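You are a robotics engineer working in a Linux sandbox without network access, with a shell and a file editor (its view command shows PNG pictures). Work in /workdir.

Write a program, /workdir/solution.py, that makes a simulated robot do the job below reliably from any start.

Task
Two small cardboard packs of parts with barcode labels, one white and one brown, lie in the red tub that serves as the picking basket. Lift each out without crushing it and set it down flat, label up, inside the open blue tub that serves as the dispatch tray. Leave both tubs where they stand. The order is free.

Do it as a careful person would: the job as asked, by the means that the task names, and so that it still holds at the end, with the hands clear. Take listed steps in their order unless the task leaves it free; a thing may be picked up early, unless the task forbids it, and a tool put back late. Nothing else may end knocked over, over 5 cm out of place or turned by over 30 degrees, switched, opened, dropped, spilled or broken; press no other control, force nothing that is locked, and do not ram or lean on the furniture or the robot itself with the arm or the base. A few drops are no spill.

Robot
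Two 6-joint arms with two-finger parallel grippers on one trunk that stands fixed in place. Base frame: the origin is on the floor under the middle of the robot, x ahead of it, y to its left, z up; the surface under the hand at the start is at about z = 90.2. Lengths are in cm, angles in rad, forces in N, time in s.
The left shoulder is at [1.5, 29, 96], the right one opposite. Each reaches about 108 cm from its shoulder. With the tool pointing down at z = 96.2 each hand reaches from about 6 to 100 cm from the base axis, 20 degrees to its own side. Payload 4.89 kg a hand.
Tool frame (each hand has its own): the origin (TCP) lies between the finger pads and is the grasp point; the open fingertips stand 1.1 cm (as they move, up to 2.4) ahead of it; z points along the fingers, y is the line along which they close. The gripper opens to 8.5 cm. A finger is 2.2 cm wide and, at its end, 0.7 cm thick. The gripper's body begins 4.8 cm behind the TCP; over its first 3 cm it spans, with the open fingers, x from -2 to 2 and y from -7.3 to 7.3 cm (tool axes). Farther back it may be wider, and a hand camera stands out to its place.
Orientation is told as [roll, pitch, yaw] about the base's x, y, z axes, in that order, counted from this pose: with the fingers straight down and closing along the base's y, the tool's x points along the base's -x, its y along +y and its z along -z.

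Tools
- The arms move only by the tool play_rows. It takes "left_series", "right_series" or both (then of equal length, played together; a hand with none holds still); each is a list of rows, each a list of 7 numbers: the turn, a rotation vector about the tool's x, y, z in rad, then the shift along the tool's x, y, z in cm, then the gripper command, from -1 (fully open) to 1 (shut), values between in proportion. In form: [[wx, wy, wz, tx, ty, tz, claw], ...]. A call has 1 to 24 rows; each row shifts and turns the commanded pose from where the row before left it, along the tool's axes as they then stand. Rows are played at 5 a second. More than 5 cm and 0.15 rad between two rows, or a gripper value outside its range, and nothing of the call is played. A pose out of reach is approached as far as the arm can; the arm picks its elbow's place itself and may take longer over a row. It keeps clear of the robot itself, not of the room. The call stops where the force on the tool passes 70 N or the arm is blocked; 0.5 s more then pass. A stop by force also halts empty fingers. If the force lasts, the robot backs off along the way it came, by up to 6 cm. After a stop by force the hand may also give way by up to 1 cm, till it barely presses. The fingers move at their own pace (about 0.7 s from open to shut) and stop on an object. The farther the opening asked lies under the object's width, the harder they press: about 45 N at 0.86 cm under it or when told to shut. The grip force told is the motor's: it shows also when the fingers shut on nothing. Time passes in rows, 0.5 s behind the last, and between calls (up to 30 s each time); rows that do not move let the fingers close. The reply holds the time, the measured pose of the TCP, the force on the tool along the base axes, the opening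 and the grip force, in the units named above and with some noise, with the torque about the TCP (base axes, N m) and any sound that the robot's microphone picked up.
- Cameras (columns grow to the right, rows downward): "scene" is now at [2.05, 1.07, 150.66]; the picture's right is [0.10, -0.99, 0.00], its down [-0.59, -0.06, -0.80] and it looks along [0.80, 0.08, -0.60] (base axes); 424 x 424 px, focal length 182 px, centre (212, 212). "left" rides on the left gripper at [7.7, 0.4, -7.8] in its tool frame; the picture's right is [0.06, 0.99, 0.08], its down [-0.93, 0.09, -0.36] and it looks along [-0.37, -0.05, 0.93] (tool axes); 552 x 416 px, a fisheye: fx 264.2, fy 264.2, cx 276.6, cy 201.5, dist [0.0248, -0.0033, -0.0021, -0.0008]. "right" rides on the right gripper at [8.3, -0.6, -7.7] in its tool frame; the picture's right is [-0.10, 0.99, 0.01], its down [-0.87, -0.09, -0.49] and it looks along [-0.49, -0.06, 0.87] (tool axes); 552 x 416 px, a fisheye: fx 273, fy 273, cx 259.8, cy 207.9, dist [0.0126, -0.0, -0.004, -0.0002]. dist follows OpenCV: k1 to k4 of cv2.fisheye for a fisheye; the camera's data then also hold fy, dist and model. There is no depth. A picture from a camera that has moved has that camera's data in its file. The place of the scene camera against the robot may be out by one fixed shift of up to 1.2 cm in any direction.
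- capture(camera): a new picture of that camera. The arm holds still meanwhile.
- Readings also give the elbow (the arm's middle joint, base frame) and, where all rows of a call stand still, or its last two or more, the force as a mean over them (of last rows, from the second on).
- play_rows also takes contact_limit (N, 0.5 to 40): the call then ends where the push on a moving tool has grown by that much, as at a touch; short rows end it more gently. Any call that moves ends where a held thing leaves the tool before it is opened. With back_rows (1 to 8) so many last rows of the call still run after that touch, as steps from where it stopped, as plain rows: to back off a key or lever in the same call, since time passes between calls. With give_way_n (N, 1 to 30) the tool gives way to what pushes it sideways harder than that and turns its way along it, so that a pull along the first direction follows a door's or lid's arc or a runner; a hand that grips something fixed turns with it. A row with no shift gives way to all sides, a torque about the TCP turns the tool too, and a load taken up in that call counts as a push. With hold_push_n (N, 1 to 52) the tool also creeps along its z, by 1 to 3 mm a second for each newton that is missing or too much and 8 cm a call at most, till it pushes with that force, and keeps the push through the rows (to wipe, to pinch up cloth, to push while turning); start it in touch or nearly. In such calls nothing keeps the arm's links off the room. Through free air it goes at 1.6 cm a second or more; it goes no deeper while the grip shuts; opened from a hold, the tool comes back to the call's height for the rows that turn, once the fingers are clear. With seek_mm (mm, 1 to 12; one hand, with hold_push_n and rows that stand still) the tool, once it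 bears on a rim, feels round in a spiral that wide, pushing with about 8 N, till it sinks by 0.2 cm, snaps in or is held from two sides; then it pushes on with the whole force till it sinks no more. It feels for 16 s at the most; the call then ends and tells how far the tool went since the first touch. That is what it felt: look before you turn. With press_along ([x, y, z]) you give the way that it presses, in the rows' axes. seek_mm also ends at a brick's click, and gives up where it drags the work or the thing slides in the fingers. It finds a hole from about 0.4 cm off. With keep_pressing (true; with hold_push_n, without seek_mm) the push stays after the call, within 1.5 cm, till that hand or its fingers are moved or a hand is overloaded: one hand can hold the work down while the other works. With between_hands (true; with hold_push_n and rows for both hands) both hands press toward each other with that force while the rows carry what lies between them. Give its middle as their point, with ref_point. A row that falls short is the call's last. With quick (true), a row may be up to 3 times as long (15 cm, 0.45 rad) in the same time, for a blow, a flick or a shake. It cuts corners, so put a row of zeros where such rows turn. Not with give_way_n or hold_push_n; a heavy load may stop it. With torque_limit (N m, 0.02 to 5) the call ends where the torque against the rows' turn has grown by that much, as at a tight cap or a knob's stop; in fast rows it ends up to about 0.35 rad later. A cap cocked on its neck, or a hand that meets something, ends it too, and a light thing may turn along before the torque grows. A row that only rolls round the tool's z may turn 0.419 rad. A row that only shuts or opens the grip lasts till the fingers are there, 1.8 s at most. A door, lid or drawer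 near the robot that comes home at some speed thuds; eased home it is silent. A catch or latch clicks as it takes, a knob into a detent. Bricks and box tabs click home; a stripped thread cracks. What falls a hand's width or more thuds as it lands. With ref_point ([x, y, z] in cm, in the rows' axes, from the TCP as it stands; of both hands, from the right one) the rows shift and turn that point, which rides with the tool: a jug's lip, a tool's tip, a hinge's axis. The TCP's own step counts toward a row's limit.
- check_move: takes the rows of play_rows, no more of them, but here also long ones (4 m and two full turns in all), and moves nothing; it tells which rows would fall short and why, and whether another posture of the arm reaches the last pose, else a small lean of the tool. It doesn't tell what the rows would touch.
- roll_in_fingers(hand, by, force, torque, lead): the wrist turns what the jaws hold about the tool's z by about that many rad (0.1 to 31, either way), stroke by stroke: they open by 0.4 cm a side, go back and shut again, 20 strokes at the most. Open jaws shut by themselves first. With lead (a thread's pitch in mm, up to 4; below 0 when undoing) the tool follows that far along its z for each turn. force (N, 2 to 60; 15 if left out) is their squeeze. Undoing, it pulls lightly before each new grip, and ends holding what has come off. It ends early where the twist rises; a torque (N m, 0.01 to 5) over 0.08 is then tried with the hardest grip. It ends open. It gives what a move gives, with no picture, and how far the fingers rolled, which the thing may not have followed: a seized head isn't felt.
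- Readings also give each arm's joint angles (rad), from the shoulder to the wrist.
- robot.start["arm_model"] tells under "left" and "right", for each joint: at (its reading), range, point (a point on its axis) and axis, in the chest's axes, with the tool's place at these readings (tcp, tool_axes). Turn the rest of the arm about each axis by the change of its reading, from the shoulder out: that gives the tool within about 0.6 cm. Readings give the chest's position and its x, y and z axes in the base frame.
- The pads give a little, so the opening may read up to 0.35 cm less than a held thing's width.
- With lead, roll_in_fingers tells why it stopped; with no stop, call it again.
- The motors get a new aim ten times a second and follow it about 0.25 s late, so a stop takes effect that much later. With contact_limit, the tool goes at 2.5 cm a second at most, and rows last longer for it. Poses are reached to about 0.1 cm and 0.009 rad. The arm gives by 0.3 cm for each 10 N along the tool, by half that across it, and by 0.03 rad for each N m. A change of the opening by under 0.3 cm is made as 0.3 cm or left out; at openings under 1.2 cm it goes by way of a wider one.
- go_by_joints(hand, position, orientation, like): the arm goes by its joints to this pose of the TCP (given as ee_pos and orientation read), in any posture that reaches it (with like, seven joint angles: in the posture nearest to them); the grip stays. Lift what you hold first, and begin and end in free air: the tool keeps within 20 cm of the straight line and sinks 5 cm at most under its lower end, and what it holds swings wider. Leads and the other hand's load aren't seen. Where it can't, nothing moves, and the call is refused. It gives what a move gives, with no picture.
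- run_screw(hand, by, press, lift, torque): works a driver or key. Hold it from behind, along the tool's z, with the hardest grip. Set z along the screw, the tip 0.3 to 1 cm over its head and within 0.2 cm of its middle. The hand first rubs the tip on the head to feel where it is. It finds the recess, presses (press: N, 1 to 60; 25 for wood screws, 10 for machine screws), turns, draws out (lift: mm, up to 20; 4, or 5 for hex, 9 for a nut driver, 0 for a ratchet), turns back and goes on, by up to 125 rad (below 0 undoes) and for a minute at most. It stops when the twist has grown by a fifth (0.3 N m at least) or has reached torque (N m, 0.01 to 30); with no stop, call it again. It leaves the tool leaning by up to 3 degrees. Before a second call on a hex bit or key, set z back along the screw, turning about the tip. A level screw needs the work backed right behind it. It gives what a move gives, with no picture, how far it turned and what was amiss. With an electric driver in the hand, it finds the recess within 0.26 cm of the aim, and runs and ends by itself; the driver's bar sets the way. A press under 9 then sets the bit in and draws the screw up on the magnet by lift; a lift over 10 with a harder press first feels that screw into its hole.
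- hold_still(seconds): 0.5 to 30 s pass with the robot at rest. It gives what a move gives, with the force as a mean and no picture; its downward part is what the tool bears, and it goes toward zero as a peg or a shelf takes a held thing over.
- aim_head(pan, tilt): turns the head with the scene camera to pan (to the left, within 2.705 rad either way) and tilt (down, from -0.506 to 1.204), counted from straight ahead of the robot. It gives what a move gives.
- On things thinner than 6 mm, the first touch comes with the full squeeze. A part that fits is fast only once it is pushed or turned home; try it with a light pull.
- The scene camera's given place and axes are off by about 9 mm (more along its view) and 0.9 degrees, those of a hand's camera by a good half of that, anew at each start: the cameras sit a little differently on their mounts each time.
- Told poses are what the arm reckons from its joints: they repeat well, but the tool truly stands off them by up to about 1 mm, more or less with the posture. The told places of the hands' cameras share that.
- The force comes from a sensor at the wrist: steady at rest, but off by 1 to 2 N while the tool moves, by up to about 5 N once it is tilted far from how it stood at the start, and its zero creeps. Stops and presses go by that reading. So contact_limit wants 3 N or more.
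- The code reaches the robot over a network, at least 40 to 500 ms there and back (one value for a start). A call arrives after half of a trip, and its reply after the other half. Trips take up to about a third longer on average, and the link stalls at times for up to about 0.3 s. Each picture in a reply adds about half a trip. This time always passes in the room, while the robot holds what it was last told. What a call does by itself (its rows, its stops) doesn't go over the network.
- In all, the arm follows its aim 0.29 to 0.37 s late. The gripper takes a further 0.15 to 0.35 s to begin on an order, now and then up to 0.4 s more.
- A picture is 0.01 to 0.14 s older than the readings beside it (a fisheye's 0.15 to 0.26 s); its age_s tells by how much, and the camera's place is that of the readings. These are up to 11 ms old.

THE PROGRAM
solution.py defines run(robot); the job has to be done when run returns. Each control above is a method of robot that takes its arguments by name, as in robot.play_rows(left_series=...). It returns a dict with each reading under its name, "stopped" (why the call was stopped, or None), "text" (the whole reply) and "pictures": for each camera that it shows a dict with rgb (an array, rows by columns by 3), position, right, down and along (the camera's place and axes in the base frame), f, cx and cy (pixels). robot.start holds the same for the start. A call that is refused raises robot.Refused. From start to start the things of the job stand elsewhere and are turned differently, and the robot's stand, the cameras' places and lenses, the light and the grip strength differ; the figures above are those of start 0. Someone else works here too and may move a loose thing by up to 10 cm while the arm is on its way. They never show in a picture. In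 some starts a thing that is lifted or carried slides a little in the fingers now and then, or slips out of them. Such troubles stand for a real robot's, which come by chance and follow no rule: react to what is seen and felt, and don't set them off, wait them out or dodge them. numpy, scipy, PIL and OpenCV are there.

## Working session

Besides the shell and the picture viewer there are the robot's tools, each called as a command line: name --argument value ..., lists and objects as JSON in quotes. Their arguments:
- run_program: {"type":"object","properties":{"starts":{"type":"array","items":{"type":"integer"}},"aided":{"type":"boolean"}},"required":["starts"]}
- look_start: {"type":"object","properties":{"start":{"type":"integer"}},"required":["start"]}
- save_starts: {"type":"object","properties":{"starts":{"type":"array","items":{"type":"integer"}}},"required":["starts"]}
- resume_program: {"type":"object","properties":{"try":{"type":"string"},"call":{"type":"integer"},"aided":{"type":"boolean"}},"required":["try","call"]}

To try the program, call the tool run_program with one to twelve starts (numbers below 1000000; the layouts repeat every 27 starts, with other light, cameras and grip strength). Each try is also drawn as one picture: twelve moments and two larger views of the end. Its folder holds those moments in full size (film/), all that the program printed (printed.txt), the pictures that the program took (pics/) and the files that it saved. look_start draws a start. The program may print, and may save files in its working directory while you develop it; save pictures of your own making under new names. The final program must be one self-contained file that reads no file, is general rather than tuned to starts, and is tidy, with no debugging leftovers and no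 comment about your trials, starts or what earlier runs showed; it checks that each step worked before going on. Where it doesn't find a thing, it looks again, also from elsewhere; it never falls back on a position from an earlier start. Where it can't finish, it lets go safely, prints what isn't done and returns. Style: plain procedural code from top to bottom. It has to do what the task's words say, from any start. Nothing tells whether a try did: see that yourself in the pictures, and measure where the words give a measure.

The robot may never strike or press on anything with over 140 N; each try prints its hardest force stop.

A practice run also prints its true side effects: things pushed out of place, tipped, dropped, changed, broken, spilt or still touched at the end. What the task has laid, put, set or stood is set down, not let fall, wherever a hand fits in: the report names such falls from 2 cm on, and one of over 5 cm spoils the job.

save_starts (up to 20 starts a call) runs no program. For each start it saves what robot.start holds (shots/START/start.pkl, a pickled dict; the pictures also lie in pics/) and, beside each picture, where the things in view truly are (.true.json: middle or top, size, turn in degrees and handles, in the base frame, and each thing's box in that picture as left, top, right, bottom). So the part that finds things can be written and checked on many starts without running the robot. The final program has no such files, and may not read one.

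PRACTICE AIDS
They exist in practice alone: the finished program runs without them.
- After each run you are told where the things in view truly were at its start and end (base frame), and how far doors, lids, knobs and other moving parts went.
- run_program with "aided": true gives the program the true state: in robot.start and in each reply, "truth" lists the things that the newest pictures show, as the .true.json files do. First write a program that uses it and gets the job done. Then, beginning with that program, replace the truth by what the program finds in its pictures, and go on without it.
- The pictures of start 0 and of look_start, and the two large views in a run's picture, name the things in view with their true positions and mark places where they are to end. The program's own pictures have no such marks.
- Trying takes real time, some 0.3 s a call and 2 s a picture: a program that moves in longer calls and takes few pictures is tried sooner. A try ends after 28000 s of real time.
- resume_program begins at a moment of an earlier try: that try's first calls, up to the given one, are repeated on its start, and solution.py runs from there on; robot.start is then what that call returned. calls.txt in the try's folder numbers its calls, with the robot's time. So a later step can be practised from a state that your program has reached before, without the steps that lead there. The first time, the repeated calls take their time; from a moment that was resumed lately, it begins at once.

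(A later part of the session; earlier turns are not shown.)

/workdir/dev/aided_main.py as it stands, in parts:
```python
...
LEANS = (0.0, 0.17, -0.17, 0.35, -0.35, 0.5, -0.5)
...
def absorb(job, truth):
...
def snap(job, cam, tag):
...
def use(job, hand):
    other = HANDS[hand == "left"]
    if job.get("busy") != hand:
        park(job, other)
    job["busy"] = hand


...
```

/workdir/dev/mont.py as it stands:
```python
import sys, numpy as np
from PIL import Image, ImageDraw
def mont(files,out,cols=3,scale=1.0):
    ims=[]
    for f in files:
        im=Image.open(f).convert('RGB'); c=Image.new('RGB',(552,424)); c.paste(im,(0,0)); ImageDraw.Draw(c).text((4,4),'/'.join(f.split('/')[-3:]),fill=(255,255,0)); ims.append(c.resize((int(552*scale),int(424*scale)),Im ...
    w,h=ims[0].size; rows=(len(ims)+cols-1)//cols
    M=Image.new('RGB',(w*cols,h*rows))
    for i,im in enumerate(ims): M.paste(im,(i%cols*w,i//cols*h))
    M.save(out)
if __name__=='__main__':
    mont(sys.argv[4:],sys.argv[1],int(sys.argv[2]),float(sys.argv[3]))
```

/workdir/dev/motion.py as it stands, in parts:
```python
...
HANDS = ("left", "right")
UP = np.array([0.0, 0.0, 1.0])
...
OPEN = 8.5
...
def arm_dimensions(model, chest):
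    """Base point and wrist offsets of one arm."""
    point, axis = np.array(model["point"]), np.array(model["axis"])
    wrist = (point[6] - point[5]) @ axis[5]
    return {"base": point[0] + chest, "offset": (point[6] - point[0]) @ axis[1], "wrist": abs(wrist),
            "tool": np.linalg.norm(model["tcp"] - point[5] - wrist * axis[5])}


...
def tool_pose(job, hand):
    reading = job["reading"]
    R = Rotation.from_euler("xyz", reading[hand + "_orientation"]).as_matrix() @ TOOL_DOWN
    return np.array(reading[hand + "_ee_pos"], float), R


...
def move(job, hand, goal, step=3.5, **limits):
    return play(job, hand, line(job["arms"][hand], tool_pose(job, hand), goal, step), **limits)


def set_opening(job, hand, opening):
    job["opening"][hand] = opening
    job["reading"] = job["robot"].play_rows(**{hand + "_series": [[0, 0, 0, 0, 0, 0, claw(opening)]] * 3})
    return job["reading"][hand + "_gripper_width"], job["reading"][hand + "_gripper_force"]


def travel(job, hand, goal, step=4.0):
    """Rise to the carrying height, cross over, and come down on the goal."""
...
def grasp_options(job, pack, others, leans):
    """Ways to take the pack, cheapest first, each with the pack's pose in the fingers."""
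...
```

run_program --starts '[0,1,2,3,5,6,8,9]' --aided true

```text
start 0: the program ran to its end; ended at 104 s after 63 calls; force stops 0; side effects: none; picture: runs/003_start0/film.png
truly, at the start (base frame, cm): o-rings box middle [56.0, -28.0, 93.0], turned 81.0 degrees; tub blue top [66.1, 22.9, 90.5], turned -28.0 degrees; cup hooks box middle [57.8, -16.1, 92.7], turned 81.0 degrees; storage tub middle [57.0, -21.5, 97.2], turned 81.0 degrees; storage tub middle [66.6, 22.6, 97.2], turned -28.0 degrees
truly, at the end (base frame, cm): o-rings box middle [71.4, 20.1, 93.0], turned 152.0 degrees; tub blue top [66.1, 22.9, 90.5], turned -28.0 degrees; cup hooks box middle [60.8, 25.6, 92.7], turned 152.0 degrees; storage tub middle [66.6, 22.6, 97.2], turned -28.0 degrees; kraft paper roll middle [52.4, -73.6, 102.2], turned 116.0 degrees; twine offcut middle [92.5, 29.7, 90.4]
o-r', [56.0, -28.0, 93.0], 81.0, 0), ('cup', [59.5, -18.6, 92.7], 81.0, 0)] 
GRIP brown 0.55 (5.93, 18.7)
lift     t=47.6 left [56.03, -28.0, 96.41] w=5.93 f=19.4 [('o-r', [56.0, -28.0, 95.9], 81.0, 1), ('cup', [59.5, -18.6, 92.7], 81.0, 0)] 
up       t=49.9 left [55.97, -27.97, 112.26] w=5.93 f=19.0 [('o-r', [56.0, -28.0, 111.8], 80.0, 12), ('cup', [59.5, -18.6, 92.7], 81.0, 0)] 
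over     t=54.2 left [71.4, 19.94, 112.26] w=5.93 f=19.1 [('o-r', [71.3, 20.0, 110.8], 152.0, 1), ('cup', [59.5, -18.6, 92.7], 81.0, 0)] [[66.6, 22.6]]
low      t=56.2 left [71.49, 20.13, 97.51] w=5.93 f=19.3 [('o-r', [71.4, 20.2, 96.1], 152.0, 1), ('cup', [59.5, -18.6, 92.7], 81.0, 0)] 
PLACE dz 0.97 [0.4, 0.0, 0.8] stopped in row 15 (left hand): the force on the tool changed by as muc
after    t=65.0 left [71.52, 19.96, 112.26] w=7.56 f=0.1 [('o-r', [71.4, 20.1, 93.0], 152.0, 0), ('cup', [59.5, -18.6, 92.7], 81.0, 0)] [[66.6, 22.6]]
  plan white 1 22 (np.float64(7.7), 'left', array([ 0.22, -0.03, -0.98]))
  plan white -1 22 (np.float64(2.2), 'left', array([ 0.22, -0.03, -0.98]))
plan time 0.24836191400000007
hover    t=72.1 left [59.66, -18.72, 112.12] w=8.51 f=0.1 [('o-r', [71.4, 20.1, 93.0], 152.0, 0), ('cup', [59.5, -18.6, 92.7], 81.0, 0)] 
pre      t=74.2 left [58.39, -18.42, 98.78] w=8.51 f=0.0 [('o-r', [71.4, 20.1, 93.0], 152.0, 0), ('cup', [59.5, -18.6, 92.7], 81.0, 0)] 
down     t=77.3 left [59.48, -18.61, 93.41] w=8.51 f=0.1 [('o-r', [71.4, 20.1, 93.0], 152.0, 0), ('cup', [59.5, -18.6, 92.7], 81.0, 0)] 
GRIP white 0.55 (7.07, 39.3)
lift     t=82.7 left [59.55, -18.64, 96.38] w=7.07 f=39.3 [('o-r', [71.4, 20.1, 93.0], 152.0, 0), ('cup', [59.6, -18.7, 95.7], 82.0, 1)] 
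up       t=85.0 left [59.48, -18.49, 112.18] w=7.07 f=39.3 [('o-r', [71.4, 20.1, 93.0], 152.0, 0), ('cup', [59.5, -18.5, 111.5], 81.0, 1)] 
over     t=88.8 left [60.8, 25.61, 112.28] w=6.8 f=35.1 [('o-r', [71.4, 20.1, 93.0], 152.0, 0), ('cup', [60.7, 25.6, 111.2], 152.0, 9)] [[66.6, 22.6]]
low      t=91.0 left [60.82, 25.67, 97.5] w=6.8 f=34.6 [('o-r', [71.4, 20.1, 93.0], 152.0, 0), ('cup', [60.8, 25.6, 96.4], 152.0, 8)] 
PLACE dz 0.78 [0.5, -0.3, 0.1] stopped in row 16 (left hand): the force on the tool changed by as muc
after    t=99.7 left [60.88, 25.73, 112.19] w=8.02 f=0.0 [('o-r', [71.4, 20.1, 93.0], 152.0, 0), ('cup', [60.8, 25.6, 92.7], 152.0, 0)] [[66.6, 22.6]]
tub blue t=103.3 left [65.75, 21.84, 121.12] w=8.02 f=0.1 [('o-r', [71.4, 20.1, 93.0], 152.0, 0), ('cup', [60.8, 25.6, 92.7], 152.0, 0)]

start 1: the program ran to its end; ended at 98 s after 60 calls; force stops 0; side effects: none; picture: runs/003_start1/film.png
truly, at the start (base frame, cm): o-rings box middle [64.8, 42.1, 93.0], turned 112.0 degrees; tub blue top [52.5, -6.5, 90.5], turned 105.0 degrees; cup hooks box middle [60.4, 53.3, 92.7], turned 112.0 degrees; storage tub middle [52.3, -6.0, 97.2], turned 105.0 degrees; storage tub middle [62.4, 48.1, 97.2], turned 112.0 degrees
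truly, at the end (base frame, cm): o-rings box middle [50.8, -0.6, 93.0], turned -75.0 degrees; tub blue top [52.5, -6.5, 90.5], turned 105.0 degrees; cup hooks box middle [54.0, -12.1, 92.7], turned -75.0 degrees; storage tub middle [52.3, -6.0, 97.2], turned 105.0 degrees; storage tub middle [62.4, 48.1, 97.2], turned 112.0 degrees
 93.53] w=8.51 f=0.1 [('o-r', [64.8, 42.1, 93.0], 112.0, 0), ('cup', [60.4, 53.3, 92.7], 112.0, 0)] 
GRIP brown 0.7 (5.57, 7.8)
lift     t=30.1 left [64.8, 42.13, 96.42] w=5.57 f=8.3 [('o-r', [64.8, 42.1, 95.8], 112.0, 1), ('cup', [60.4, 53.3, 92.7], 112.0, 0)] 
up       t=32.4 left [64.75, 42.11, 112.14] w=5.57 f=8.1 [('o-r', [64.8, 42.1, 111.6], 112.0, 1), ('cup', [60.4, 53.3, 92.7], 112.0, 0)] 
over     t=40.3 left [51.04, -0.81, 112.04] w=5.57 f=7.8 [('o-r', [51.0, -0.8, 111.4], -75.0, 1), ('cup', [60.4, 53.3, 92.7], 112.0, 0)] [[52.3, -6.0]]
low      t=42.4 left [50.79, -0.7, 97.5] w=5.57 f=7.5 [('o-r', [50.8, -0.6, 96.9], -75.0, 0), ('cup', [60.4, 53.3, 92.7], 112.0, 0)] 
PLACE dz 0.08 [-0.5, -0.2, 0.3] stopped in row 18 (left hand): the force on the tool changed by as muc
after    t=51.5 left [50.89, -0.69, 112.13] w=7.52 f=0.0 [('o-r', [50.8, -0.6, 93.0], -75.0, 0), ('cup', [60.4, 53.3, 92.7], 112.0, 0)] [[52.3, -6.0]]
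  plan white 1 8 (np.float64(5.5), 'left', array([ 0.,  0., -1.]))
  plan white -1 8 (np.float64(0.0), 'left', array([ 0.,  0., -1.]))
plan time 0.09657387700000009
hover    t=57.0 left [60.27, 53.35, 112.27] w=8.51 f=0.0 [('o-r', [50.8, -0.6, 93.0], -75.0, 0), ('cup', [60.4, 53.3, 92.7], 112.0, 0)] 
pre      t=58.8 left [60.43, 53.31, 98.96] w=8.51 f=0.1 [('o-r', [50.8, -0.6, 93.0], -75.0, 0), ('cup', [60.4, 53.3, 92.7], 112.0, 0)] 
down     t=62.0 left [60.4, 53.36, 93.46] w=8.51 f=0.1 [('o-r', [50.8, -0.6, 93.0], -75.0, 0), ('cup', [60.4, 53.3, 92.7], 112.0, 0)] 
GRIP white 0.7 (6.05, 9.3)
lift     t=67.3 left [60.31, 53.35, 96.35] w=6.05 f=8.3 [('o-r', [50.8, -0.6, 93.0], -75.0, 0), ('cup', [60.4, 53.2, 95.6], 112.0, 0)] 
up       t=69.5 left [60.47, 53.17, 112.19] w=6.05 f=8.8 [('o-r', [50.8, -0.6, 93.0], -75.0, 0), ('cup', [60.5, 53.1, 111.4], 112.0, 0)] 
over     t=78.7 left [54.02, -12.3, 111.94] w=6.05 f=9.1 [('o-r', [50.8, -0.6, 93.0], -75.0, 0), ('cup', [54.0, -12.1, 111.2], -75.0, 0)] [[52.3, -6.0]]
low      t=80.7 left [53.98, -12.09, 97.43] w=6.05 f=9.0 [('o-r', [50.8, -0.6, 93.0], -75.0, 0), ('cup', [54.0, -11.9, 96.7], -75.0, 0)] 
PLACE dz 0.02 [-0.9, -0.6, 0.2] stopped in row 18 (left hand): the force on the tool changed by as muc
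after    t=90.2 left [54.0, -12.22, 112.22] w=8.01 f=0.0 [('o-r', [50.8, -0.6, 93.0], -75.0, 0), ('cup', [54.0, -12.1, 92.7], -75.0, 0)] [[52.3, -6.0]]
tub blue t=98.3 right [51.32, -6.67, 121.18] w=8.51 f=0.1 [('o-r', [50.8, -0.6, 93.0], -75.0, 0), ('cup', [54.0, -12.1, 92.7], -75.0, 0)]

start 2: the program ran to its end; ended at 105 s after 60 calls; force stops 0; side effects: none; picture: runs/003_start2/film.png
truly, at the start (base frame, cm): o-rings box middle [64.7, -10.6, 92.4], turned 106.0 degrees; tub blue top [50.0, 37.5, 89.9], turned 77.0 degrees; cup hooks box middle [61.4, 1.0, 92.1], turned 106.0 degrees; storage tub middle [50.1, 37.9, 96.6], turned 77.0 degrees; storage tub middle [62.9, -4.3, 96.6], turned 106.0 degrees; twine offcut middle [79.9, 58.1, 89.8]; kraft paper roll middle [70.2, -62.0, 101.6], turned 78.0 degrees
truly, at the end (base frame, cm): o-rings box middle [51.3, 43.4, 92.4], turned -103.0 degrees; tub blue top [50.0, 37.5, 89.9], turned 77.0 degrees; cup hooks box middle [48.6, 31.5, 92.1], turned -103.0 degrees; storage tub middle [50.1, 37.9, 96.6], turned 77.0 degrees; kraft paper roll middle [70.2, -62.0, 101.6], turned 78.0 degrees
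0.6, 92.4], 106.0, 0), ('cup', [61.4, 1.0, 92.1], 106.0, 0)] 
GRIP brown 0.55 (5.87, 12.6)
lift     t=37.4 left [64.67, -10.57, 95.87] w=5.87 f=12.9 [('o-r', [64.7, -10.6, 95.4], 106.0, 1), ('cup', [61.4, 1.0, 92.1], 106.0, 0)] 
up       t=40.1 left [64.65, -10.58, 111.57] w=5.87 f=12.8 [('o-r', [64.7, -10.7, 111.0], 106.0, 0), ('cup', [61.4, 1.0, 92.1], 106.0, 0)] 
over     t=47.4 left [51.53, 43.24, 111.4] w=5.87 f=12.8 [('o-r', [51.5, 43.3, 110.9], -103.0, 0), ('cup', [61.4, 1.0, 92.1], 106.0, 0)] [[50.1, 37.9]]
low      t=49.9 left [51.28, 43.29, 96.88] w=5.87 f=12.9 [('o-r', [51.3, 43.4, 96.0], -103.0, 0), ('cup', [61.4, 1.0, 92.1], 106.0, 0)] 
PLACE dz 0.34 [-0.3, -0.2, 0.5] stopped in row 17 (left hand): the force on the tool changed by as muc
after    t=59.6 left [51.38, 43.17, 111.62] w=7.52 f=0.0 [('o-r', [51.3, 43.4, 92.4], -103.0, 0), ('cup', [61.4, 1.0, 92.1], 106.0, 0)] [[50.1, 37.9]]
  plan white 1 16 (np.float64(5.7), 'left', array([ 0.,  0., -1.]))
  plan white -1 16 (np.float64(0.0), 'left', array([ 0.,  0., -1.]))
plan time 0.16282938200000008
hover    t=65.2 left [61.35, 0.97, 111.46] w=8.51 f=0.1 [('o-r', [51.3, 43.4, 92.4], -103.0, 0), ('cup', [61.4, 1.0, 92.1], 106.0, 0)] 
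pre      t=67.7 left [61.46, 1.08, 98.37] w=8.51 f=0.0 [('o-r', [51.3, 43.4, 92.4], -103.0, 0), ('cup', [61.4, 1.0, 92.1], 106.0, 0)] 
down     t=71.4 left [61.37, 0.89, 92.81] w=8.51 f=0.0 [('o-r', [51.3, 43.4, 92.4], -103.0, 0), ('cup', [61.4, 1.0, 92.1], 106.0, 0)] 
GRIP white 0.55 (6.4, 13.2)
lift     t=77.2 left [61.36, 0.99, 95.8] w=6.4 f=13.2 [('o-r', [51.3, 43.4, 92.4], -103.0, 0), ('cup', [61.4, 1.1, 95.1], 106.0, 0)] 
up       t=79.8 left [61.35, 1.09, 111.64] w=6.4 f=12.7 [('o-r', [51.3, 43.4, 92.4], -103.0, 0), ('cup', [61.3, 1.2, 110.9], 106.0, 1)] 
over     t=89.0 left [48.66, 31.54, 111.58] w=6.4 f=12.7 [('o-r', [51.3, 43.4, 92.4], -103.0, 0), ('cup', [48.6, 31.5, 109.6], -103.0, 1)] [[50.1, 37.9], [62.9, -4.3]]
low      t=91.4 left [48.56, 31.54, 96.94] w=6.4 f=12.7 [('o-r', [51.3, 43.4, 92.4], -103.0, 0), ('cup', [48.5, 31.5, 95.0], -103.0, 1)] 
PLACE dz 1.2 [-0.3, -0.1, -1.6] stopped in row 14 (left hand): the force on the tool changed by as muc
after    t=100.7 left [48.66, 31.53, 111.63] w=8.09 f=0.1 [('o-r', [51.3, 43.4, 92.4], -103.0, 0), ('cup', [48.6, 31.5, 92.1], -103.0, 0)] [[50.1, 37.9], [62.9, -4.3]]
tub blue t=104.4 left [49.0, 37.66, 120.61] w=8.09 f=0.0 [('o-r', [51.3, 43.4, 92.4], -103.0, 0), ('cup', [48.6, 31.5, 92.1], -103.0, 0)]

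start 3: the program ran to its end; ended at 108 s after 58 calls; force stops 0; side effects: none; picture: runs/003_start3/film.png
truly, at the start (base frame, cm): o-rings box middle [51.3, -4.9, 92.0], turned 100.0 degrees; cup hooks box middle [49.2, 6.9, 91.8], turned 100.0 degrees; storage tub middle [50.2, 1.5, 96.3], turned 100.0 degrees; storage tub middle [41.8, 65.7, 96.3], turned 156.0 degrees
truly, at the end (base frame, cm): o-rings box middle [36.9, 68.0, 92.0], turned -24.0 degrees; tub blue top [42.3, 65.5, 89.5], turned 156.0 degrees; cup hooks box middle [47.9, 63.0, 91.8], turned -24.0 degrees; storage tub middle [41.8, 65.7, 96.3], turned 156.0 degrees; kraft paper roll middle [63.5, -49.2, 101.2], turned 122.0 degrees
[51.32, -4.86, 92.52] w=8.51 f=0.0 [('o-r', [51.3, -4.9, 92.0], 100.0, 0), ('cup', [49.2, 6.9, 91.8], 100.0, 0)] 
GRIP brown 0.45 (5.74, 7.4)
lift     t=35.3 left [51.28, -4.85, 95.38] w=5.74 f=8.4 [('o-r', [51.3, -4.9, 94.9], 100.0, 1), ('cup', [49.2, 6.9, 91.8], 100.0, 0)] 
up       t=38.0 left [51.27, -4.93, 111.26] w=5.74 f=7.5 [('o-r', [51.3, -5.0, 110.4], 100.0, 1), ('cup', [49.2, 6.9, 91.8], 100.0, 0)] 
over     t=49.3 left [36.56, 67.82, 111.48] w=5.74 f=7.3 [('o-r', [36.7, 67.8, 110.7], -24.0, 0), ('cup', [49.2, 6.9, 91.8], 100.0, 0)] [[41.8, 65.7]]
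low      t=51.8 left [36.8, 67.92, 96.48] w=5.74 f=7.5 [('o-r', [36.9, 67.9, 95.6], -24.0, 0), ('cup', [49.2, 6.9, 91.8], 100.0, 0)] 
PLACE dz 0.4 [0.7, 0.0, 0.1] stopped in row 16 (left hand): the force on the tool changed by as muc
after    t=61.7 left [36.71, 67.89, 111.21] w=7.56 f=0.0 [('o-r', [36.9, 68.0, 92.0], -24.0, 0), ('cup', [49.2, 6.9, 91.8], 100.0, 0)] [[41.8, 65.7]]
  plan white 1 17 (np.float64(6.1), 'left', array([ 0.,  0., -1.]))
  plan white -1 17 (np.float64(0.0), 'left', array([ 0.,  0., -1.]))
plan time 0.14605568800000002
hover    t=68.3 left [49.11, 6.89, 111.26] w=8.51 f=0.0 [('o-r', [36.9, 68.0, 92.0], -24.0, 0), ('cup', [49.2, 6.9, 91.8], 100.0, 0)] 
pre      t=70.6 left [49.19, 6.93, 98.05] w=8.51 f=0.1 [('o-r', [36.9, 68.0, 92.0], -24.0, 0), ('cup', [49.2, 6.9, 91.8], 100.0, 0)] 
down     t=74.2 left [49.25, 6.89, 92.55] w=8.51 f=0.1 [('o-r', [36.9, 68.0, 92.0], -24.0, 0), ('cup', [49.2, 6.9, 91.8], 100.0, 0)] 
GRIP white 0.45 (6.23, 10.2)
lift     t=80.1 left [49.19, 6.91, 95.49] w=6.23 f=10.1 [('o-r', [36.9, 68.0, 92.0], -24.0, 0), ('cup', [49.2, 7.0, 94.7], 100.0, 1)] 
up       t=82.8 left [49.24, 6.98, 111.19] w=6.23 f=10.4 [('o-r', [36.9, 68.0, 92.0], -24.0, 0), ('cup', [49.2, 7.0, 110.4], 100.0, 0)] 
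over     t=90.7 left [47.9, 62.96, 111.09] w=6.23 f=10.2 [('o-r', [36.9, 68.0, 92.0], -24.0, 0), ('cup', [48.1, 62.9, 110.3], -24.0, 0)] [[41.8, 65.7]]
low      t=93.2 left [47.76, 63.03, 96.54] w=6.23 f=9.4 [('o-r', [36.9, 68.0, 92.0], -24.0, 0), ('cup', [47.9, 63.0, 95.8], -24.0, 0)] 
PLACE dz 0.04 [0.4, 0.1, -1.0] stopped in row 18 (left hand): the force on the tool changed by as muc
after    t=103.2 left [47.72, 63.05, 111.24] w=8.02 f=0.2 [('o-r', [36.9, 68.0, 92.0], -24.0, 0), ('cup', [47.9, 63.0, 91.8], -24.0, 0)] [[41.8, 65.7]]
tub blue t=107.1 left [41.81, 64.57, 120.27] w=8.02 f=0.1 [('o-r', [36.9, 68.0, 92.0], -24.0, 0), ('cup', [47.9, 63.0, 91.8], -24.0, 0)]

start 5: the program ran to its end; ended at 61 s after 41 calls; force stops 0; side effects: none; picture: runs/003_start5/film.png
truly, at the start (base frame, cm): o-rings box middle [56.1, -2.8, 93.4], turned 85.0 degrees; tub blue top [66.9, 59.7, 90.9], turned -16.0 degrees; cup hooks box middle [57.2, 9.1, 93.1], turned 85.0 degrees; storage tub middle [56.7, 3.6, 97.6], turned 85.0 degrees; storage tub middle [67.4, 59.6, 97.6], turned -16.0 degrees
truly, at the end (base frame, cm): o-rings box middle [72.7, 58.1, 93.4], turned 164.0 degrees; tub blue top [66.9, 59.7, 90.9], turned -16.0 degrees; cup hooks box middle [53.3, 4.3, 93.1], turned 85.0 degrees; storage tub middle [67.4, 59.6, 97.6], turned -16.0 degrees; twine offcut middle [89.0, 46.8, 90.7]; kraft paper roll middle [70.9, -50.4, 102.6], turned 79.0 degrees
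p.float64(0.0), 'left', array([ 0.,  0., -1.]))
  plan brown -1 15 (np.float64(0.0), 'left', array([ 0.,  0., -1.]))
  plan white 1 15 (np.float64(0.0), 'left', array([ 0.,  0., -1.]))
  plan white -1 15 (np.float64(0.0), 'left', array([ 0.,  0., -1.]))
plan time 0.140946224
hover    t=17.6 left [56.06, -2.81, 112.64] w=8.51 f=0.1 [('o-r', [56.1, -2.8, 93.4], 85.0, 0), ('cup', [57.2, 9.1, 93.1], 85.0, 0)] 
pre      t=19.4 left [56.1, -2.75, 99.42] w=8.51 f=0.1 [('o-r', [56.1, -2.8, 93.4], 85.0, 0), ('cup', [57.2, 9.1, 93.1], 85.0, 0)] 
down     t=22.6 left [56.14, -2.76, 93.91] w=8.51 f=0.0 [('o-r', [56.1, -2.8, 93.4], 85.0, 0), ('cup', [57.2, 9.1, 93.1], 85.0, 0)] 
GRIP brown 0.7 (5.59, 11.5)
lift     t=27.9 left [56.05, -2.74, 96.85] w=5.59 f=11.0 [('o-r', [56.0, -2.8, 96.3], 85.0, 0), ('cup', [57.2, 9.1, 93.1], 85.0, 0)] 
up       t=30.1 left [55.95, -2.79, 112.6] w=5.59 f=11.1 [('o-r', [56.0, -2.9, 112.1], 85.0, 1), ('cup', [57.2, 9.1, 93.1], 85.0, 0)] 
over     t=35.3 left [72.59, 58.03, 112.66] w=5.59 f=11.2 [('o-r', [72.7, 58.1, 112.1], 164.0, 0), ('cup', [57.2, 9.1, 93.1], 85.0, 0)] [[67.4, 59.6]]
low      t=37.2 left [72.62, 58.15, 97.86] w=5.59 f=11.1 [('o-r', [72.7, 58.2, 97.3], 164.0, 0), ('cup', [57.2, 9.1, 93.1], 85.0, 0)] 
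PLACE dz 0.01 [0.0, -0.2, 0.4] stopped in row 18 (left hand): the force on the tool changed by as muc
after    t=46.2 left [72.7, 58.15, 112.7] w=7.51 f=0.1 [('o-r', [72.7, 58.1, 93.4], 164.0, 0), ('cup', [57.2, 9.1, 93.1], 85.0, 0)] [[67.4, 59.6]]
  plan white 1 17 (np.float64(5.2), 'left', array([ 0.,  0., -1.]))
  plan white -1 17 (np.float64(0.0), 'left', array([ 0.,  0., -1.]))
plan time 0.13342908100000006
hover    t=53.2 left [57.1, 9.12, 112.69] w=8.51 f=0.0 [('o-r', [72.7, 58.1, 93.4], 164.0, 0), ('cup', [57.2, 9.1, 93.1], 85.0, 0)] 
pre      t=55.0 left [57.27, 9.08, 99.37] w=8.51 f=0.1 [('o-r', [72.7, 58.1, 93.4], 164.0, 0), ('cup', [53.6, 4.7, 93.1], 85.0, 0)] 
MOVED at pre
  plan white 1 25 (np.float64(13.2), 'left', array([-0.22,  0.02, -0.98]))
  plan white -1 25 (np.float64(8.0), 'left', array([-0.22,  0.02, -0.98]))
plan time 0.17768615900000007
hover    t=57.5 left [53.55, 4.74, 112.62] w=8.51 f=0.0 [('o-r', [72.7, 58.1, 93.4], 164.0, 0), ('cup', [53.3, 4.3, 93.1], 85.0, 0)] 
MOVED at hover
  plan white 1 0 None
  plan white -1 0 None
plan time 0.04484528700000001
NO PLAN
tub blue t=61.3 left [66.49, 58.92, 121.36] w=8.51 f=0.0 [('o-r', [72.7, 58.1, 93.4], 164.0, 0), ('cup', [53.3, 4.3, 93.1], 85.0, 0)]

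start 6: the program ran to its end; ended at 108 s after 58 calls; force stops 0; side effects: none; picture: runs/003_start6/film.png
truly, at the start (base frame, cm): o-rings box middle [47.6, -31.6, 92.3], turned 78.0 degrees; tub blue top [48.2, 8.7, 89.8], turned 21.0 degrees; cup hooks box middle [50.0, -19.9, 92.1], turned 78.0 degrees; storage tub middle [48.7, 8.9, 96.6], turned 21.0 degrees; storage tub middle [48.9, -25.3, 96.6], turned 78.0 degrees; kraft paper roll middle [52.7, -78.6, 101.5], turned 131.0 degrees
truly, at the end (base frame, cm): o-rings box middle [53.8, 10.8, 92.3], turned -159.0 degrees; tub blue top [48.2, 8.7, 89.8], turned 21.0 degrees; cup hooks box middle [42.4, 6.8, 92.1], turned -159.0 degrees; storage tub middle [48.7, 8.9, 96.6], turned 21.0 degrees; kraft paper roll middle [52.7, -78.6, 101.5], turned 131.0 degrees; storage tub middle [48.9, -25.3, 96.6], turned 78.0 degrees
9, 92.1], 78.0, 0)] 
GRIP brown 0.7 (5.6, 14.0)
lift     t=35.4 right [47.57, -31.61, 95.75] w=5.57 f=13.7 [('o-r', [47.6, -31.6, 95.3], 78.0, 0), ('cup', [50.0, -19.9, 92.1], 78.0, 0)] 
up       t=38.2 right [47.61, -31.58, 111.53] w=5.57 f=13.0 [('o-r', [47.6, -31.6, 111.0], 79.0, 0), ('cup', [50.0, -19.9, 92.1], 78.0, 0)] 
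over     t=43.6 right [54.01, 10.8, 111.54] w=5.57 f=13.6 [('o-r', [54.0, 10.8, 111.0], -159.0, 1), ('cup', [50.0, -19.9, 92.1], 78.0, 0)] [[48.7, 8.9], [48.9, -25.3]]
low      t=46.0 right [53.81, 10.79, 96.87] w=5.57 f=12.7 [('o-r', [53.8, 10.8, 96.3], -159.0, 0), ('cup', [50.0, -19.9, 92.1], 78.0, 0)] 
PLACE dz 0.03 [-0.4, -0.2, 0.4] stopped in row 19 (right hand): the force on the tool changed by as mu
after    t=56.1 right [53.76, 10.89, 111.4] w=7.52 f=0.0 [('o-r', [53.8, 10.8, 92.3], -159.0, 0), ('cup', [50.0, -19.9, 92.1], 78.0, 0)] [[48.7, 8.9], [48.9, -25.3]]
  plan white 1 16 (np.float64(5.6), 'left', array([ 0.,  0., -1.]))
  plan white -1 16 (np.float64(0.0), 'left', array([ 0.,  0., -1.]))
plan time 0.17307172599999998
hover    t=66.8 left [50.04, -19.92, 111.52] w=8.51 f=0.1 [('o-r', [53.8, 10.8, 92.3], -159.0, 0), ('cup', [50.0, -19.9, 92.1], 78.0, 0)] 
pre      t=69.0 left [50.1, -19.87, 98.51] w=8.51 f=0.1 [('o-r', [53.8, 10.8, 92.3], -159.0, 0), ('cup', [50.0, -19.9, 92.1], 78.0, 0)] 
down     t=72.7 left [50.03, -19.89, 92.85] w=8.51 f=0.0 [('o-r', [53.8, 10.8, 92.3], -159.0, 0), ('cup', [50.0, -19.9, 92.1], 78.0, 0)] 
GRIP white 0.7 (6.12, 20.6)
lift     t=79.1 left [50.02, -19.83, 95.77] w=6.08 f=19.2 [('o-r', [53.8, 10.8, 92.3], -159.0, 0), ('cup', [50.0, -19.7, 94.9], 78.0, 1)] 
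up       t=81.7 left [50.01, -19.82, 111.47] w=6.08 f=19.0 [('o-r', [53.8, 10.8, 92.3], -159.0, 0), ('cup', [50.0, -19.8, 110.6], 78.0, 0)] 
over     t=91.2 left [42.67, 6.5, 111.49] w=6.08 f=19.5 [('o-r', [53.8, 10.8, 92.3], -159.0, 0), ('cup', [42.6, 6.6, 110.6], -159.0, 0)] [[48.7, 8.9], [48.9, -25.3]]
low      t=93.7 left [42.57, 6.59, 96.7] w=6.08 f=19.2 [('o-r', [53.8, 10.8, 92.3], -159.0, 0), ('cup', [42.5, 6.7, 95.9], -159.0, 0)] 
PLACE dz 0.15 [-0.1, 0.1, 0.2] stopped in row 17 (left hand): the force on the tool changed by as muc
after    t=103.5 left [42.66, 6.53, 111.5] w=8.04 f=0.1 [('o-r', [53.8, 10.8, 92.3], -159.0, 0), ('cup', [42.4, 6.8, 92.1], -159.0, 0)] [[48.7, 8.9], [48.9, -25.3]]
tub blue t=107.3 left [47.97, 9.61, 120.45] w=8.04 f=0.1 [('o-r', [53.8, 10.8, 92.3], -159.0, 0), ('cup', [42.4, 6.8, 92.1], -159.0, 0)]

start 8: the program ran to its end; ended at 125 s after 68 calls; force stops 0; side effects: none; picture: runs/003_start8/film.png
truly, at the start (base frame, cm): o-rings box middle [53.8, 43.7, 92.8], turned -33.0 degrees; tub blue top [60.8, -25.2, 90.3], turned -79.0 degrees; cup hooks box middle [63.9, 37.2, 92.5], turned -33.0 degrees; storage tub middle [59.3, 40.2, 97.0], turned -33.0 degrees; storage tub middle [60.9, -25.7, 97.0], turned -79.0 degrees
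truly, at the end (base frame, cm): o-rings box middle [59.6, -19.4, 92.8], turned -79.0 degrees; tub blue top [60.8, -25.2, 90.3], turned -79.0 degrees; cup hooks box middle [62.0, -31.1, 92.5], turned 101.0 degrees; storage tub middle [60.9, -25.7, 97.0], turned -79.0 degrees; storage tub middle [59.3, 40.2, 97.0], turned -33.0 degrees
.51 f=0.1 [('o-r', [59.6, -19.4, 92.8], -79.0, 0), ('cup', [63.9, 37.2, 92.5], -33.0, 0)] [[60.9, -25.7]]
  plan white 1 9 (np.float64(1.5), 'left', array([ 0.14, -0.09, -0.99]))
  plan white -1 9 (np.float64(5.9), 'left', array([-0.14,  0.09, -0.99]))
plan time 0.10381658000000005
hover    t=62.5 left [64.19, 37.21, 112.03] w=8.52 f=0.1 [('o-r', [59.6, -19.4, 92.8], -79.0, 0), ('cup', [63.9, 37.2, 92.5], -33.0, 0)] 
pre      t=64.7 left [63.14, 37.78, 98.6] w=8.52 f=0.1 [('o-r', [59.6, -19.4, 92.8], -79.0, 0), ('cup', [56.4, 41.7, 92.5], -33.0, 0)] 
MOVED at pre
  plan white 1 12 (np.float64(1.5), 'left', array([-0.14,  0.09, -0.99]))
  plan white -1 12 (np.float64(5.9), 'left', array([-0.14,  0.09, -0.99]))
plan time 0.14499102600000002
hover    t=73.1 left [56.47, 41.61, 112.05] w=8.52 f=0.1 [('o-r', [59.6, -19.4, 92.8], -79.0, 0), ('cup', [56.0, 41.9, 92.5], -33.0, 0)] 
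MOVED at hover
  plan white 1 12 (np.float64(1.5), 'left', array([-0.14,  0.09, -0.99]))
  plan white -1 12 (np.float64(5.9), 'left', array([-0.14,  0.09, -0.99]))
plan time 0.12939552899999995
hover    t=74.7 left [55.99, 41.91, 112.02] w=8.52 f=0.0 [('o-r', [59.6, -19.4, 92.8], -79.0, 0), ('cup', [56.0, 41.9, 92.5], -33.0, 0)] 
pre      t=76.9 left [56.77, 41.41, 98.64] w=8.52 f=0.0 [('o-r', [59.6, -19.4, 92.8], -79.0, 0), ('cup', [56.0, 41.9, 92.5], -33.0, 0)] 
down     t=80.3 left [56.01, 41.89, 93.26] w=8.52 f=0.1 [('o-r', [59.6, -19.4, 92.8], -79.0, 0), ('cup', [56.0, 41.9, 92.5], -33.0, 0)] 
GRIP white 0.7 (6.28, 23.3)
lift     t=86.3 left [55.98, 41.95, 96.21] w=6.28 f=22.7 [('o-r', [59.6, -19.4, 92.8], -79.0, 0), ('cup', [56.0, 41.9, 95.4], -33.0, 0)] 
up       t=88.9 left [55.98, 41.94, 111.95] w=6.28 f=22.4 [('o-r', [59.6, -19.4, 92.8], -79.0, 0), ('cup', [56.0, 41.9, 111.2], -33.0, 0)] 
over     t=102.0 left [62.27, -31.07, 112.11] w=6.28 f=22.7 [('o-r', [59.6, -19.4, 92.8], -79.0, 0), ('cup', [62.4, -31.2, 111.4], 100.0, 15)] [[60.9, -25.7]]
low      t=104.4 left [61.95, -31.19, 97.28] w=6.28 f=22.8 [('o-r', [59.6, -19.4, 92.8], -79.0, 0), ('cup', [62.0, -31.2, 96.5], 101.0, 4)] 
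PLACE dz 0.1 [-0.1, -0.7, -1.0] stopped in row 19 (left hand): the force on the tool changed by as muc
after    t=114.5 left [61.89, -31.07, 111.95] w=8.04 f=0.0 [('o-r', [59.6, -19.4, 92.8], -79.0, 0), ('cup', [62.0, -31.1, 92.5], 101.0, 0)] [[60.9, -25.7]]
tub blue t=124.3 right [59.79, -25.45, 121.01] w=8.52 f=0.1 [('o-r', [59.6, -19.4, 92.8], -79.0, 0), ('cup', [62.0, -31.1, 92.5], 101.0, 0)]

start 9: the program ran to its end; ended at 105 s after 66 calls; force stops 0; side effects: none; picture: runs/003_start9/film.png
truly, at the start (base frame, cm): o-rings box middle [51.6, 38.5, 92.9], turned 25.0 degrees; tub blue top [47.5, -4.6, 90.4], turned 108.0 degrees; cup hooks box middle [62.5, 43.5, 92.6], turned 25.0 degrees; storage tub middle [47.4, -4.1, 97.1], turned 108.0 degrees; storage tub middle [57.5, 41.2, 97.1], turned 25.0 degrees; twine length middle [88.5, 59.8, 90.3]
truly, at the end (base frame, cm): o-rings box middle [49.3, -10.3, 92.9], turned -72.0 degrees; tub blue top [47.6, -4.6, 90.4], turned 108.0 degrees; cup hooks box middle [45.7, 1.0, 92.6], turned 108.0 degrees; storage tub middle [47.4, -4.1, 97.1], turned 108.0 degrees; storage tub middle [57.5, 41.2, 97.1], turned 25.0 degrees
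5.0, 0), ('cup', [45.7, 1.0, 96.7], 108.0, 1)] 
PLACE dz -0.03 [-0.5, -0.6, 1.1] stopped in row 19 (left hand): the force on the tool changed by as muc
after    t=47.1 left [45.72, 1.11, 112.16] w=8.07 f=0.1 [('o-r', [51.6, 38.5, 92.9], 25.0, 0), ('cup', [45.7, 1.0, 92.6], 108.0, 0)] [[47.4, -4.1], [57.5, 41.2]]
  plan brown 1 11 None
  plan brown -1 11 (np.float64(0.3), 'left', array([ 0.,  0., -1.]))
plan time 0.10400572100000005
hover    t=59.3 left [51.66, 38.52, 112.22] w=8.51 f=0.0 [('o-r', [51.6, 38.5, 92.9], 25.0, 0), ('cup', [45.7, 1.0, 92.6], 108.0, 0)] 
pre      t=61.0 left [51.6, 38.5, 98.9] w=8.51 f=0.2 [('o-r', [56.0, 42.0, 92.9], 24.0, 0), ('cup', [45.7, 1.0, 92.6], 108.0, 0)] 
MOVED at pre
  plan brown 1 16 None
  plan brown -1 16 (np.float64(1.4), 'left', array([ 0.,  0., -1.]))
plan time 0.15853954000000003
hover    t=68.6 left [56.13, 41.59, 112.15] w=8.51 f=0.1 [('o-r', [58.0, 43.7, 92.9], 24.0, 0), ('cup', [45.7, 1.0, 92.6], 108.0, 0)] 
MOVED at hover
  plan brown 1 12 None
  plan brown -1 12 (np.float64(2.5), 'left', array([-0.09,  0.2 , -0.98]))
plan time 0.09989481900000008
hover    t=70.4 left [58.01, 43.77, 112.11] w=8.51 f=0.1 [('o-r', [58.0, 43.7, 92.9], 24.0, 0), ('cup', [45.7, 1.0, 92.6], 108.0, 0)] 
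pre      t=72.2 left [58.39, 42.73, 98.75] w=8.51 f=0.0 [('o-r', [58.0, 43.7, 92.9], 24.0, 0), ('cup', [45.7, 1.0, 92.6], 108.0, 0)] 
down     t=75.1 left [57.93, 43.84, 93.35] w=8.51 f=0.0 [('o-r', [58.0, 43.7, 92.9], 24.0, 0), ('cup', [45.7, 1.0, 92.6], 108.0, 0)] 
GRIP brown 0.35 (6.64, 60.2)
lift     t=80.3 left [57.92, 43.74, 96.35] w=6.64 f=59.6 [('o-r', [57.9, 43.8, 95.9], 24.0, 2), ('cup', [45.7, 1.0, 92.6], 108.0, 0)] 
up       t=82.5 left [57.96, 43.83, 112.08] w=6.25 f=34.2 [('o-r', [58.0, 44.0, 111.3], 24.0, 6), ('cup', [45.7, 1.0, 92.6], 108.0, 0)] 
over     t=87.0 left [49.6, -10.3, 112.08] w=6.25 f=34.4 [('o-r', [49.6, -10.4, 111.3], -72.0, 7), ('cup', [45.7, 1.0, 92.6], 108.0, 0)] [[47.4, -4.1]]
low      t=89.0 left [49.4, -10.24, 97.3] w=6.25 f=34.5 [('o-r', [49.4, -10.3, 96.5], -72.0, 7), ('cup', [45.7, 1.0, 92.6], 108.0, 0)] 
PLACE dz 0.53 [-0.9, -0.1, 1.1] stopped in row 16 (left hand): the force on the tool changed by as muc
after    t=97.3 left [49.44, -10.36, 112.17] w=7.52 f=0.1 [('o-r', [49.3, -10.3, 92.9], -72.0, 0), ('cup', [45.7, 1.0, 92.6], 108.0, 0)] [[47.4, -4.1]]
tub blue t=105.2 right [46.49, -4.88, 121.0] w=8.51 f=0.2 [('o-r', [49.3, -10.3, 92.9], -72.0, 0), ('cup', [45.7, 1.0, 92.6], 108.0, 0)]
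```

```bash
cd /workdir; cat > dev/exp_grip.py <<'EOF'

def main(robot):
    st = robot.start
    job = {"robot": robot, "reading": st, "opening": {h: OPEN for h in HANDS}, "tubs": {}, "packs": {}, "table": 90.2,
           "arms": {h: arm_dimensions(st["arm_model"][h], np.array(st["chest position"])) for h in HANDS}, "cameras": {}}
    for h in HANDS:
        p, R = tool_pose(job, h)
        job["cameras"][h] = R.T @ (st["pictures"][h]["position"] - p)
    absorb(job, st["truth"])
    out = []
    for name in ("brown",):
        pack = job["packs"][name]
        g = grasp_options(job, pack, [p for p in job["packs"].values() if p is not pack], LEANS)[0]
        hand = g["hand"]; p, R = g["pose"]
        use(job, hand)
        travel(job, hand, (p + 5.5 * UP, R))
        why = move(job, hand, (p, R), 0.5, contact_limit=4); snap(job, hand, "down")
        for seq in ([0.62, 0.31, 0, -0.31, -0.62, -0.31, 0, 0.31], [0.46, 0.15, -0.16, -0.47, -0.78, -1.1, -1.5, -3, -6]):
            line_ = []
            for d in seq:
                a = set_opening(job, hand, g["width"] + d)
                line_.append((d, *a))
            out.append(line_)
        snap(job, hand, "squeezed")
        job["reading"] = robot.hold_still(seconds=3)
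        set_opening(job, hand, OPEN)
        out.append([(d, *set_opening(job, hand, g["width"] + d)) for d in (0.31, 0, -0.31, -0.62)])
        set_opening(job, hand, OPEN)
        move(job, hand, (p + 19 * UP, R)); snap(job, hand, "end")
    for l in out: print(l)
EOF
cat dev/motion.py dev/aided_main.py dev/exp_grip.py > solution.py
```

```text
(no output)
```

run_program --starts '[0,1,6]' --aided true

```text
start 0: the program ran to its end; ended at 52 s after 31 calls; force stops 0; side effects: none; picture: runs/004_start0/film.png
truly, at the start (base frame, cm): o-rings box middle [56.0, -28.0, 93.0], turned 81.0 degrees; tub blue top [66.1, 22.9, 90.5], turned -28.0 degrees; cup hooks box middle [57.8, -16.1, 92.7], turned 81.0 degrees; storage tub middle [57.0, -21.5, 97.2], turned 81.0 degrees; storage tub middle [66.6, 22.6, 97.2], turned -28.0 degrees
truly, at the end (base frame, cm): o-rings box middle [56.0, -27.9, 93.0], turned 81.0 degrees; tub blue top [66.1, 22.9, 90.5], turned -28.0 degrees; cup hooks box middle [57.8, -16.1, 92.7], turned 81.0 degrees; storage tub middle [57.0, -21.5, 97.2], turned 81.0 degrees
down     t=10.6 right [56.02, -28.04, 93.49] w=8.51 f=0.0 [('o-r', [56.0, -28.0, 93.0], 81.0, 0), ('cup', [57.8, -16.1, 92.7], 81.0, 0)] 
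squeezed t=36.5 right [56.01, -28.04, 93.58] w=5.93 f=42.8 [('o-r', [56.0, -28.0, 93.0], 81.0, 0), ('cup', [57.8, -16.1, 92.7], 81.0, 0)] 
end      t=52.2 right [55.93, -28.03, 112.54] w=8.51 f=0.0 [('o-r', [56.0, -27.9, 93.0], 81.0, 0), ('cup', [57.8, -16.1, 92.7], 81.0, 0)] 
[(0.62, 6.65, 0.1), (0.31, 6.31, 0.0), (0, 6.04, 0.1), (-0.31, 5.97, 9.0), (-0.62, 5.93, 23.2), (-0.31, 5.97, 12.0), (0, 6.0, 0.3), (0.31, 6.31, 0.0)]
[(0.46, 6.31, 0.0), (0.15, 6.31, 0.1), (-0.16, 6.27, 2.4), (-0.47, 5.97, 15.6), (-0.78, 5.93, 24.9), (-1.1, 5.93, 42.4), (-1.5, 5.93, 42.3), (-3, 5.93, 42.6), (-6, 5.93, 42.8)]
[(0.31, 6.31, 0.0), (0, 6.04, 0.1), (-0.31, 5.97, 10.1), (-0.62, 5.93, 23.7)]

start 1: the program ran to its end; ended at 53 s after 31 calls; force stops 0; side effects: box o rings broken; picture: runs/004_start1/film.png
truly, at the start (base frame, cm): o-rings box middle [64.8, 42.1, 93.0], turned 112.0 degrees; tub blue top [52.5, -6.5, 90.5], turned 105.0 degrees; cup hooks box middle [60.4, 53.3, 92.7], turned 112.0 degrees; storage tub middle [52.3, -6.0, 97.2], turned 105.0 degrees; storage tub middle [62.4, 48.1, 97.2], turned 112.0 degrees
truly, at the end (base frame, cm): o-rings box middle [64.8, 42.1, 93.0], turned 112.0 degrees; cup hooks box middle [60.4, 53.3, 92.7], turned 112.0 degrees; storage tub middle [62.4, 48.1, 97.2], turned 112.0 degrees; kraft paper roll middle [56.2, -64.0, 102.2], turned 94.0 degrees; twine offcut middle [94.4, 38.5, 90.4]; twine length middle [89.0, 66.3, 90.4]
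down     t=11.1 left [64.85, 42.1, 93.43] w=8.51 f=0.1 [('o-r', [64.8, 42.1, 93.0], 112.0, 0), ('cup', [60.4, 53.3, 92.7], 112.0, 0)] 
squeezed t=36.6 left [64.85, 42.11, 93.66] w=2.88 f=42.7 [('o-r', [64.8, 42.1, 93.0], 112.0, 0), ('cup', [60.4, 53.3, 92.7], 112.0, 0)] 
end      t=52.5 left [64.79, 42.09, 112.26] w=8.51 f=0.1 [('o-r', [64.8, 42.1, 93.0], 112.0, 0), ('cup', [60.4, 53.3, 92.7], 112.0, 0)] 
[(0.62, 6.64, 0.1), (0.31, 6.31, 0.1), (0, 6.05, 0.1), (-0.31, 5.87, 4.8), (-0.62, 5.39, 0.1), (-0.31, 5.68, 0.0), (0, 6.01, 0.1), (0.31, 6.27, 0.1)]
[(0.46, 6.6, 0.0), (0.15, 6.2, 0.1), (-0.16, 5.87, 0.0), (-0.47, 5.61, 0.1), (-0.78, 5.19, 0.1), (-1.1, 4.93, 0.7), (-1.5, 4.73, 11.2), (-3, 3.41, 18.5), (-6, 2.88, 42.7)]
[(0.31, 6.31, 0.0), (0, 6.05, 0.1), (-0.31, 5.72, 0.0), (-0.62, 5.43, 0.2)]

start 6: the program ran to its end; ended at 59 s after 31 calls; force stops 0; side effects: box o rings broken; picture: runs/004_start6/film.png
truly, at the start (base frame, cm): o-rings box middle [47.6, -31.6, 92.3], turned 78.0 degrees; tub blue top [48.2, 8.7, 89.8], turned 21.0 degrees; cup hooks box middle [50.0, -19.9, 92.1], turned 78.0 degrees; storage tub middle [48.7, 8.9, 96.6], turned 21.0 degrees; storage tub middle [48.9, -25.3, 96.6], turned 78.0 degrees; kraft paper roll middle [52.7, -78.6, 101.5], turned 131.0 degrees
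truly, at the end (base frame, cm): o-rings box middle [47.6, -31.6, 92.3], turned 78.0 degrees; tub blue top [48.2, 8.7, 89.8], turned 21.0 degrees; cup hooks box middle [50.0, -19.9, 92.1], turned 78.0 degrees; storage tub middle [48.9, -25.3, 96.6], turned 78.0 degrees; storage tub middle [48.7, 8.9, 96.6], turned 21.0 degrees
down     t=11.7 right [47.63, -31.57, 92.87] w=8.51 f=0.0 [('o-r', [47.6, -31.6, 92.3], 78.0, 0), ('cup', [50.0, -19.9, 92.1], 78.0, 0)] 
squeezed t=41.2 right [47.7, -31.53, 93.29] w=2.89 f=72.9 [('o-r', [47.7, -31.6, 92.3], 78.0, 0), ('cup', [50.0, -19.9, 92.1], 78.0, 0)] 
end      t=58.7 right [47.5, -31.65, 111.33] w=8.51 f=0.1 [('o-r', [47.6, -31.6, 92.3], 78.0, 0), ('cup', [50.0, -19.9, 92.1], 78.0, 0)] 
[(0.62, 6.63, 0.0), (0.31, 6.33, 0.1), (0, 6.04, 0.0), (-0.31, 5.87, 10.5), (-0.62, 5.57, 13.9), (-0.31, 5.79, 0.1), (0, 6.12, 0.1), (0.31, 6.4, 0.1)]
[(0.46, 6.4, 0.1), (0.15, 6.12, 0.1), (-0.16, 5.79, 0.1), (-0.47, 5.64, 6.3), (-0.78, 5.43, 14.4), (-1.1, 5.11, 11.5), (-1.5, 4.85, 20.2), (-3, 3.48, 36.3), (-6, 2.89, 72.9)]
[(0.31, 6.33, 0.1), (0, 6.0, 0.0), (-0.31, 5.72, 0.0), (-0.62, 5.4, 0.0)]
```

```bash
cd /workdir; ls runs/004_start1/pics | grep png; python3 dev/mont.py pics/a.png 3 0.9 $(ls runs/004_start1/pics/0[0-9][1-9]_left.png runs/004_start1/pics/0[1-9]0_left.png 2>/dev/null| sort) $(ls runs/003_start9/pics/*_left.png | tail -7 | head -6)
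```

```text
000_left.png
000_right.png
000_scene.png
005_left.png
028_left.png
039_left.png
```

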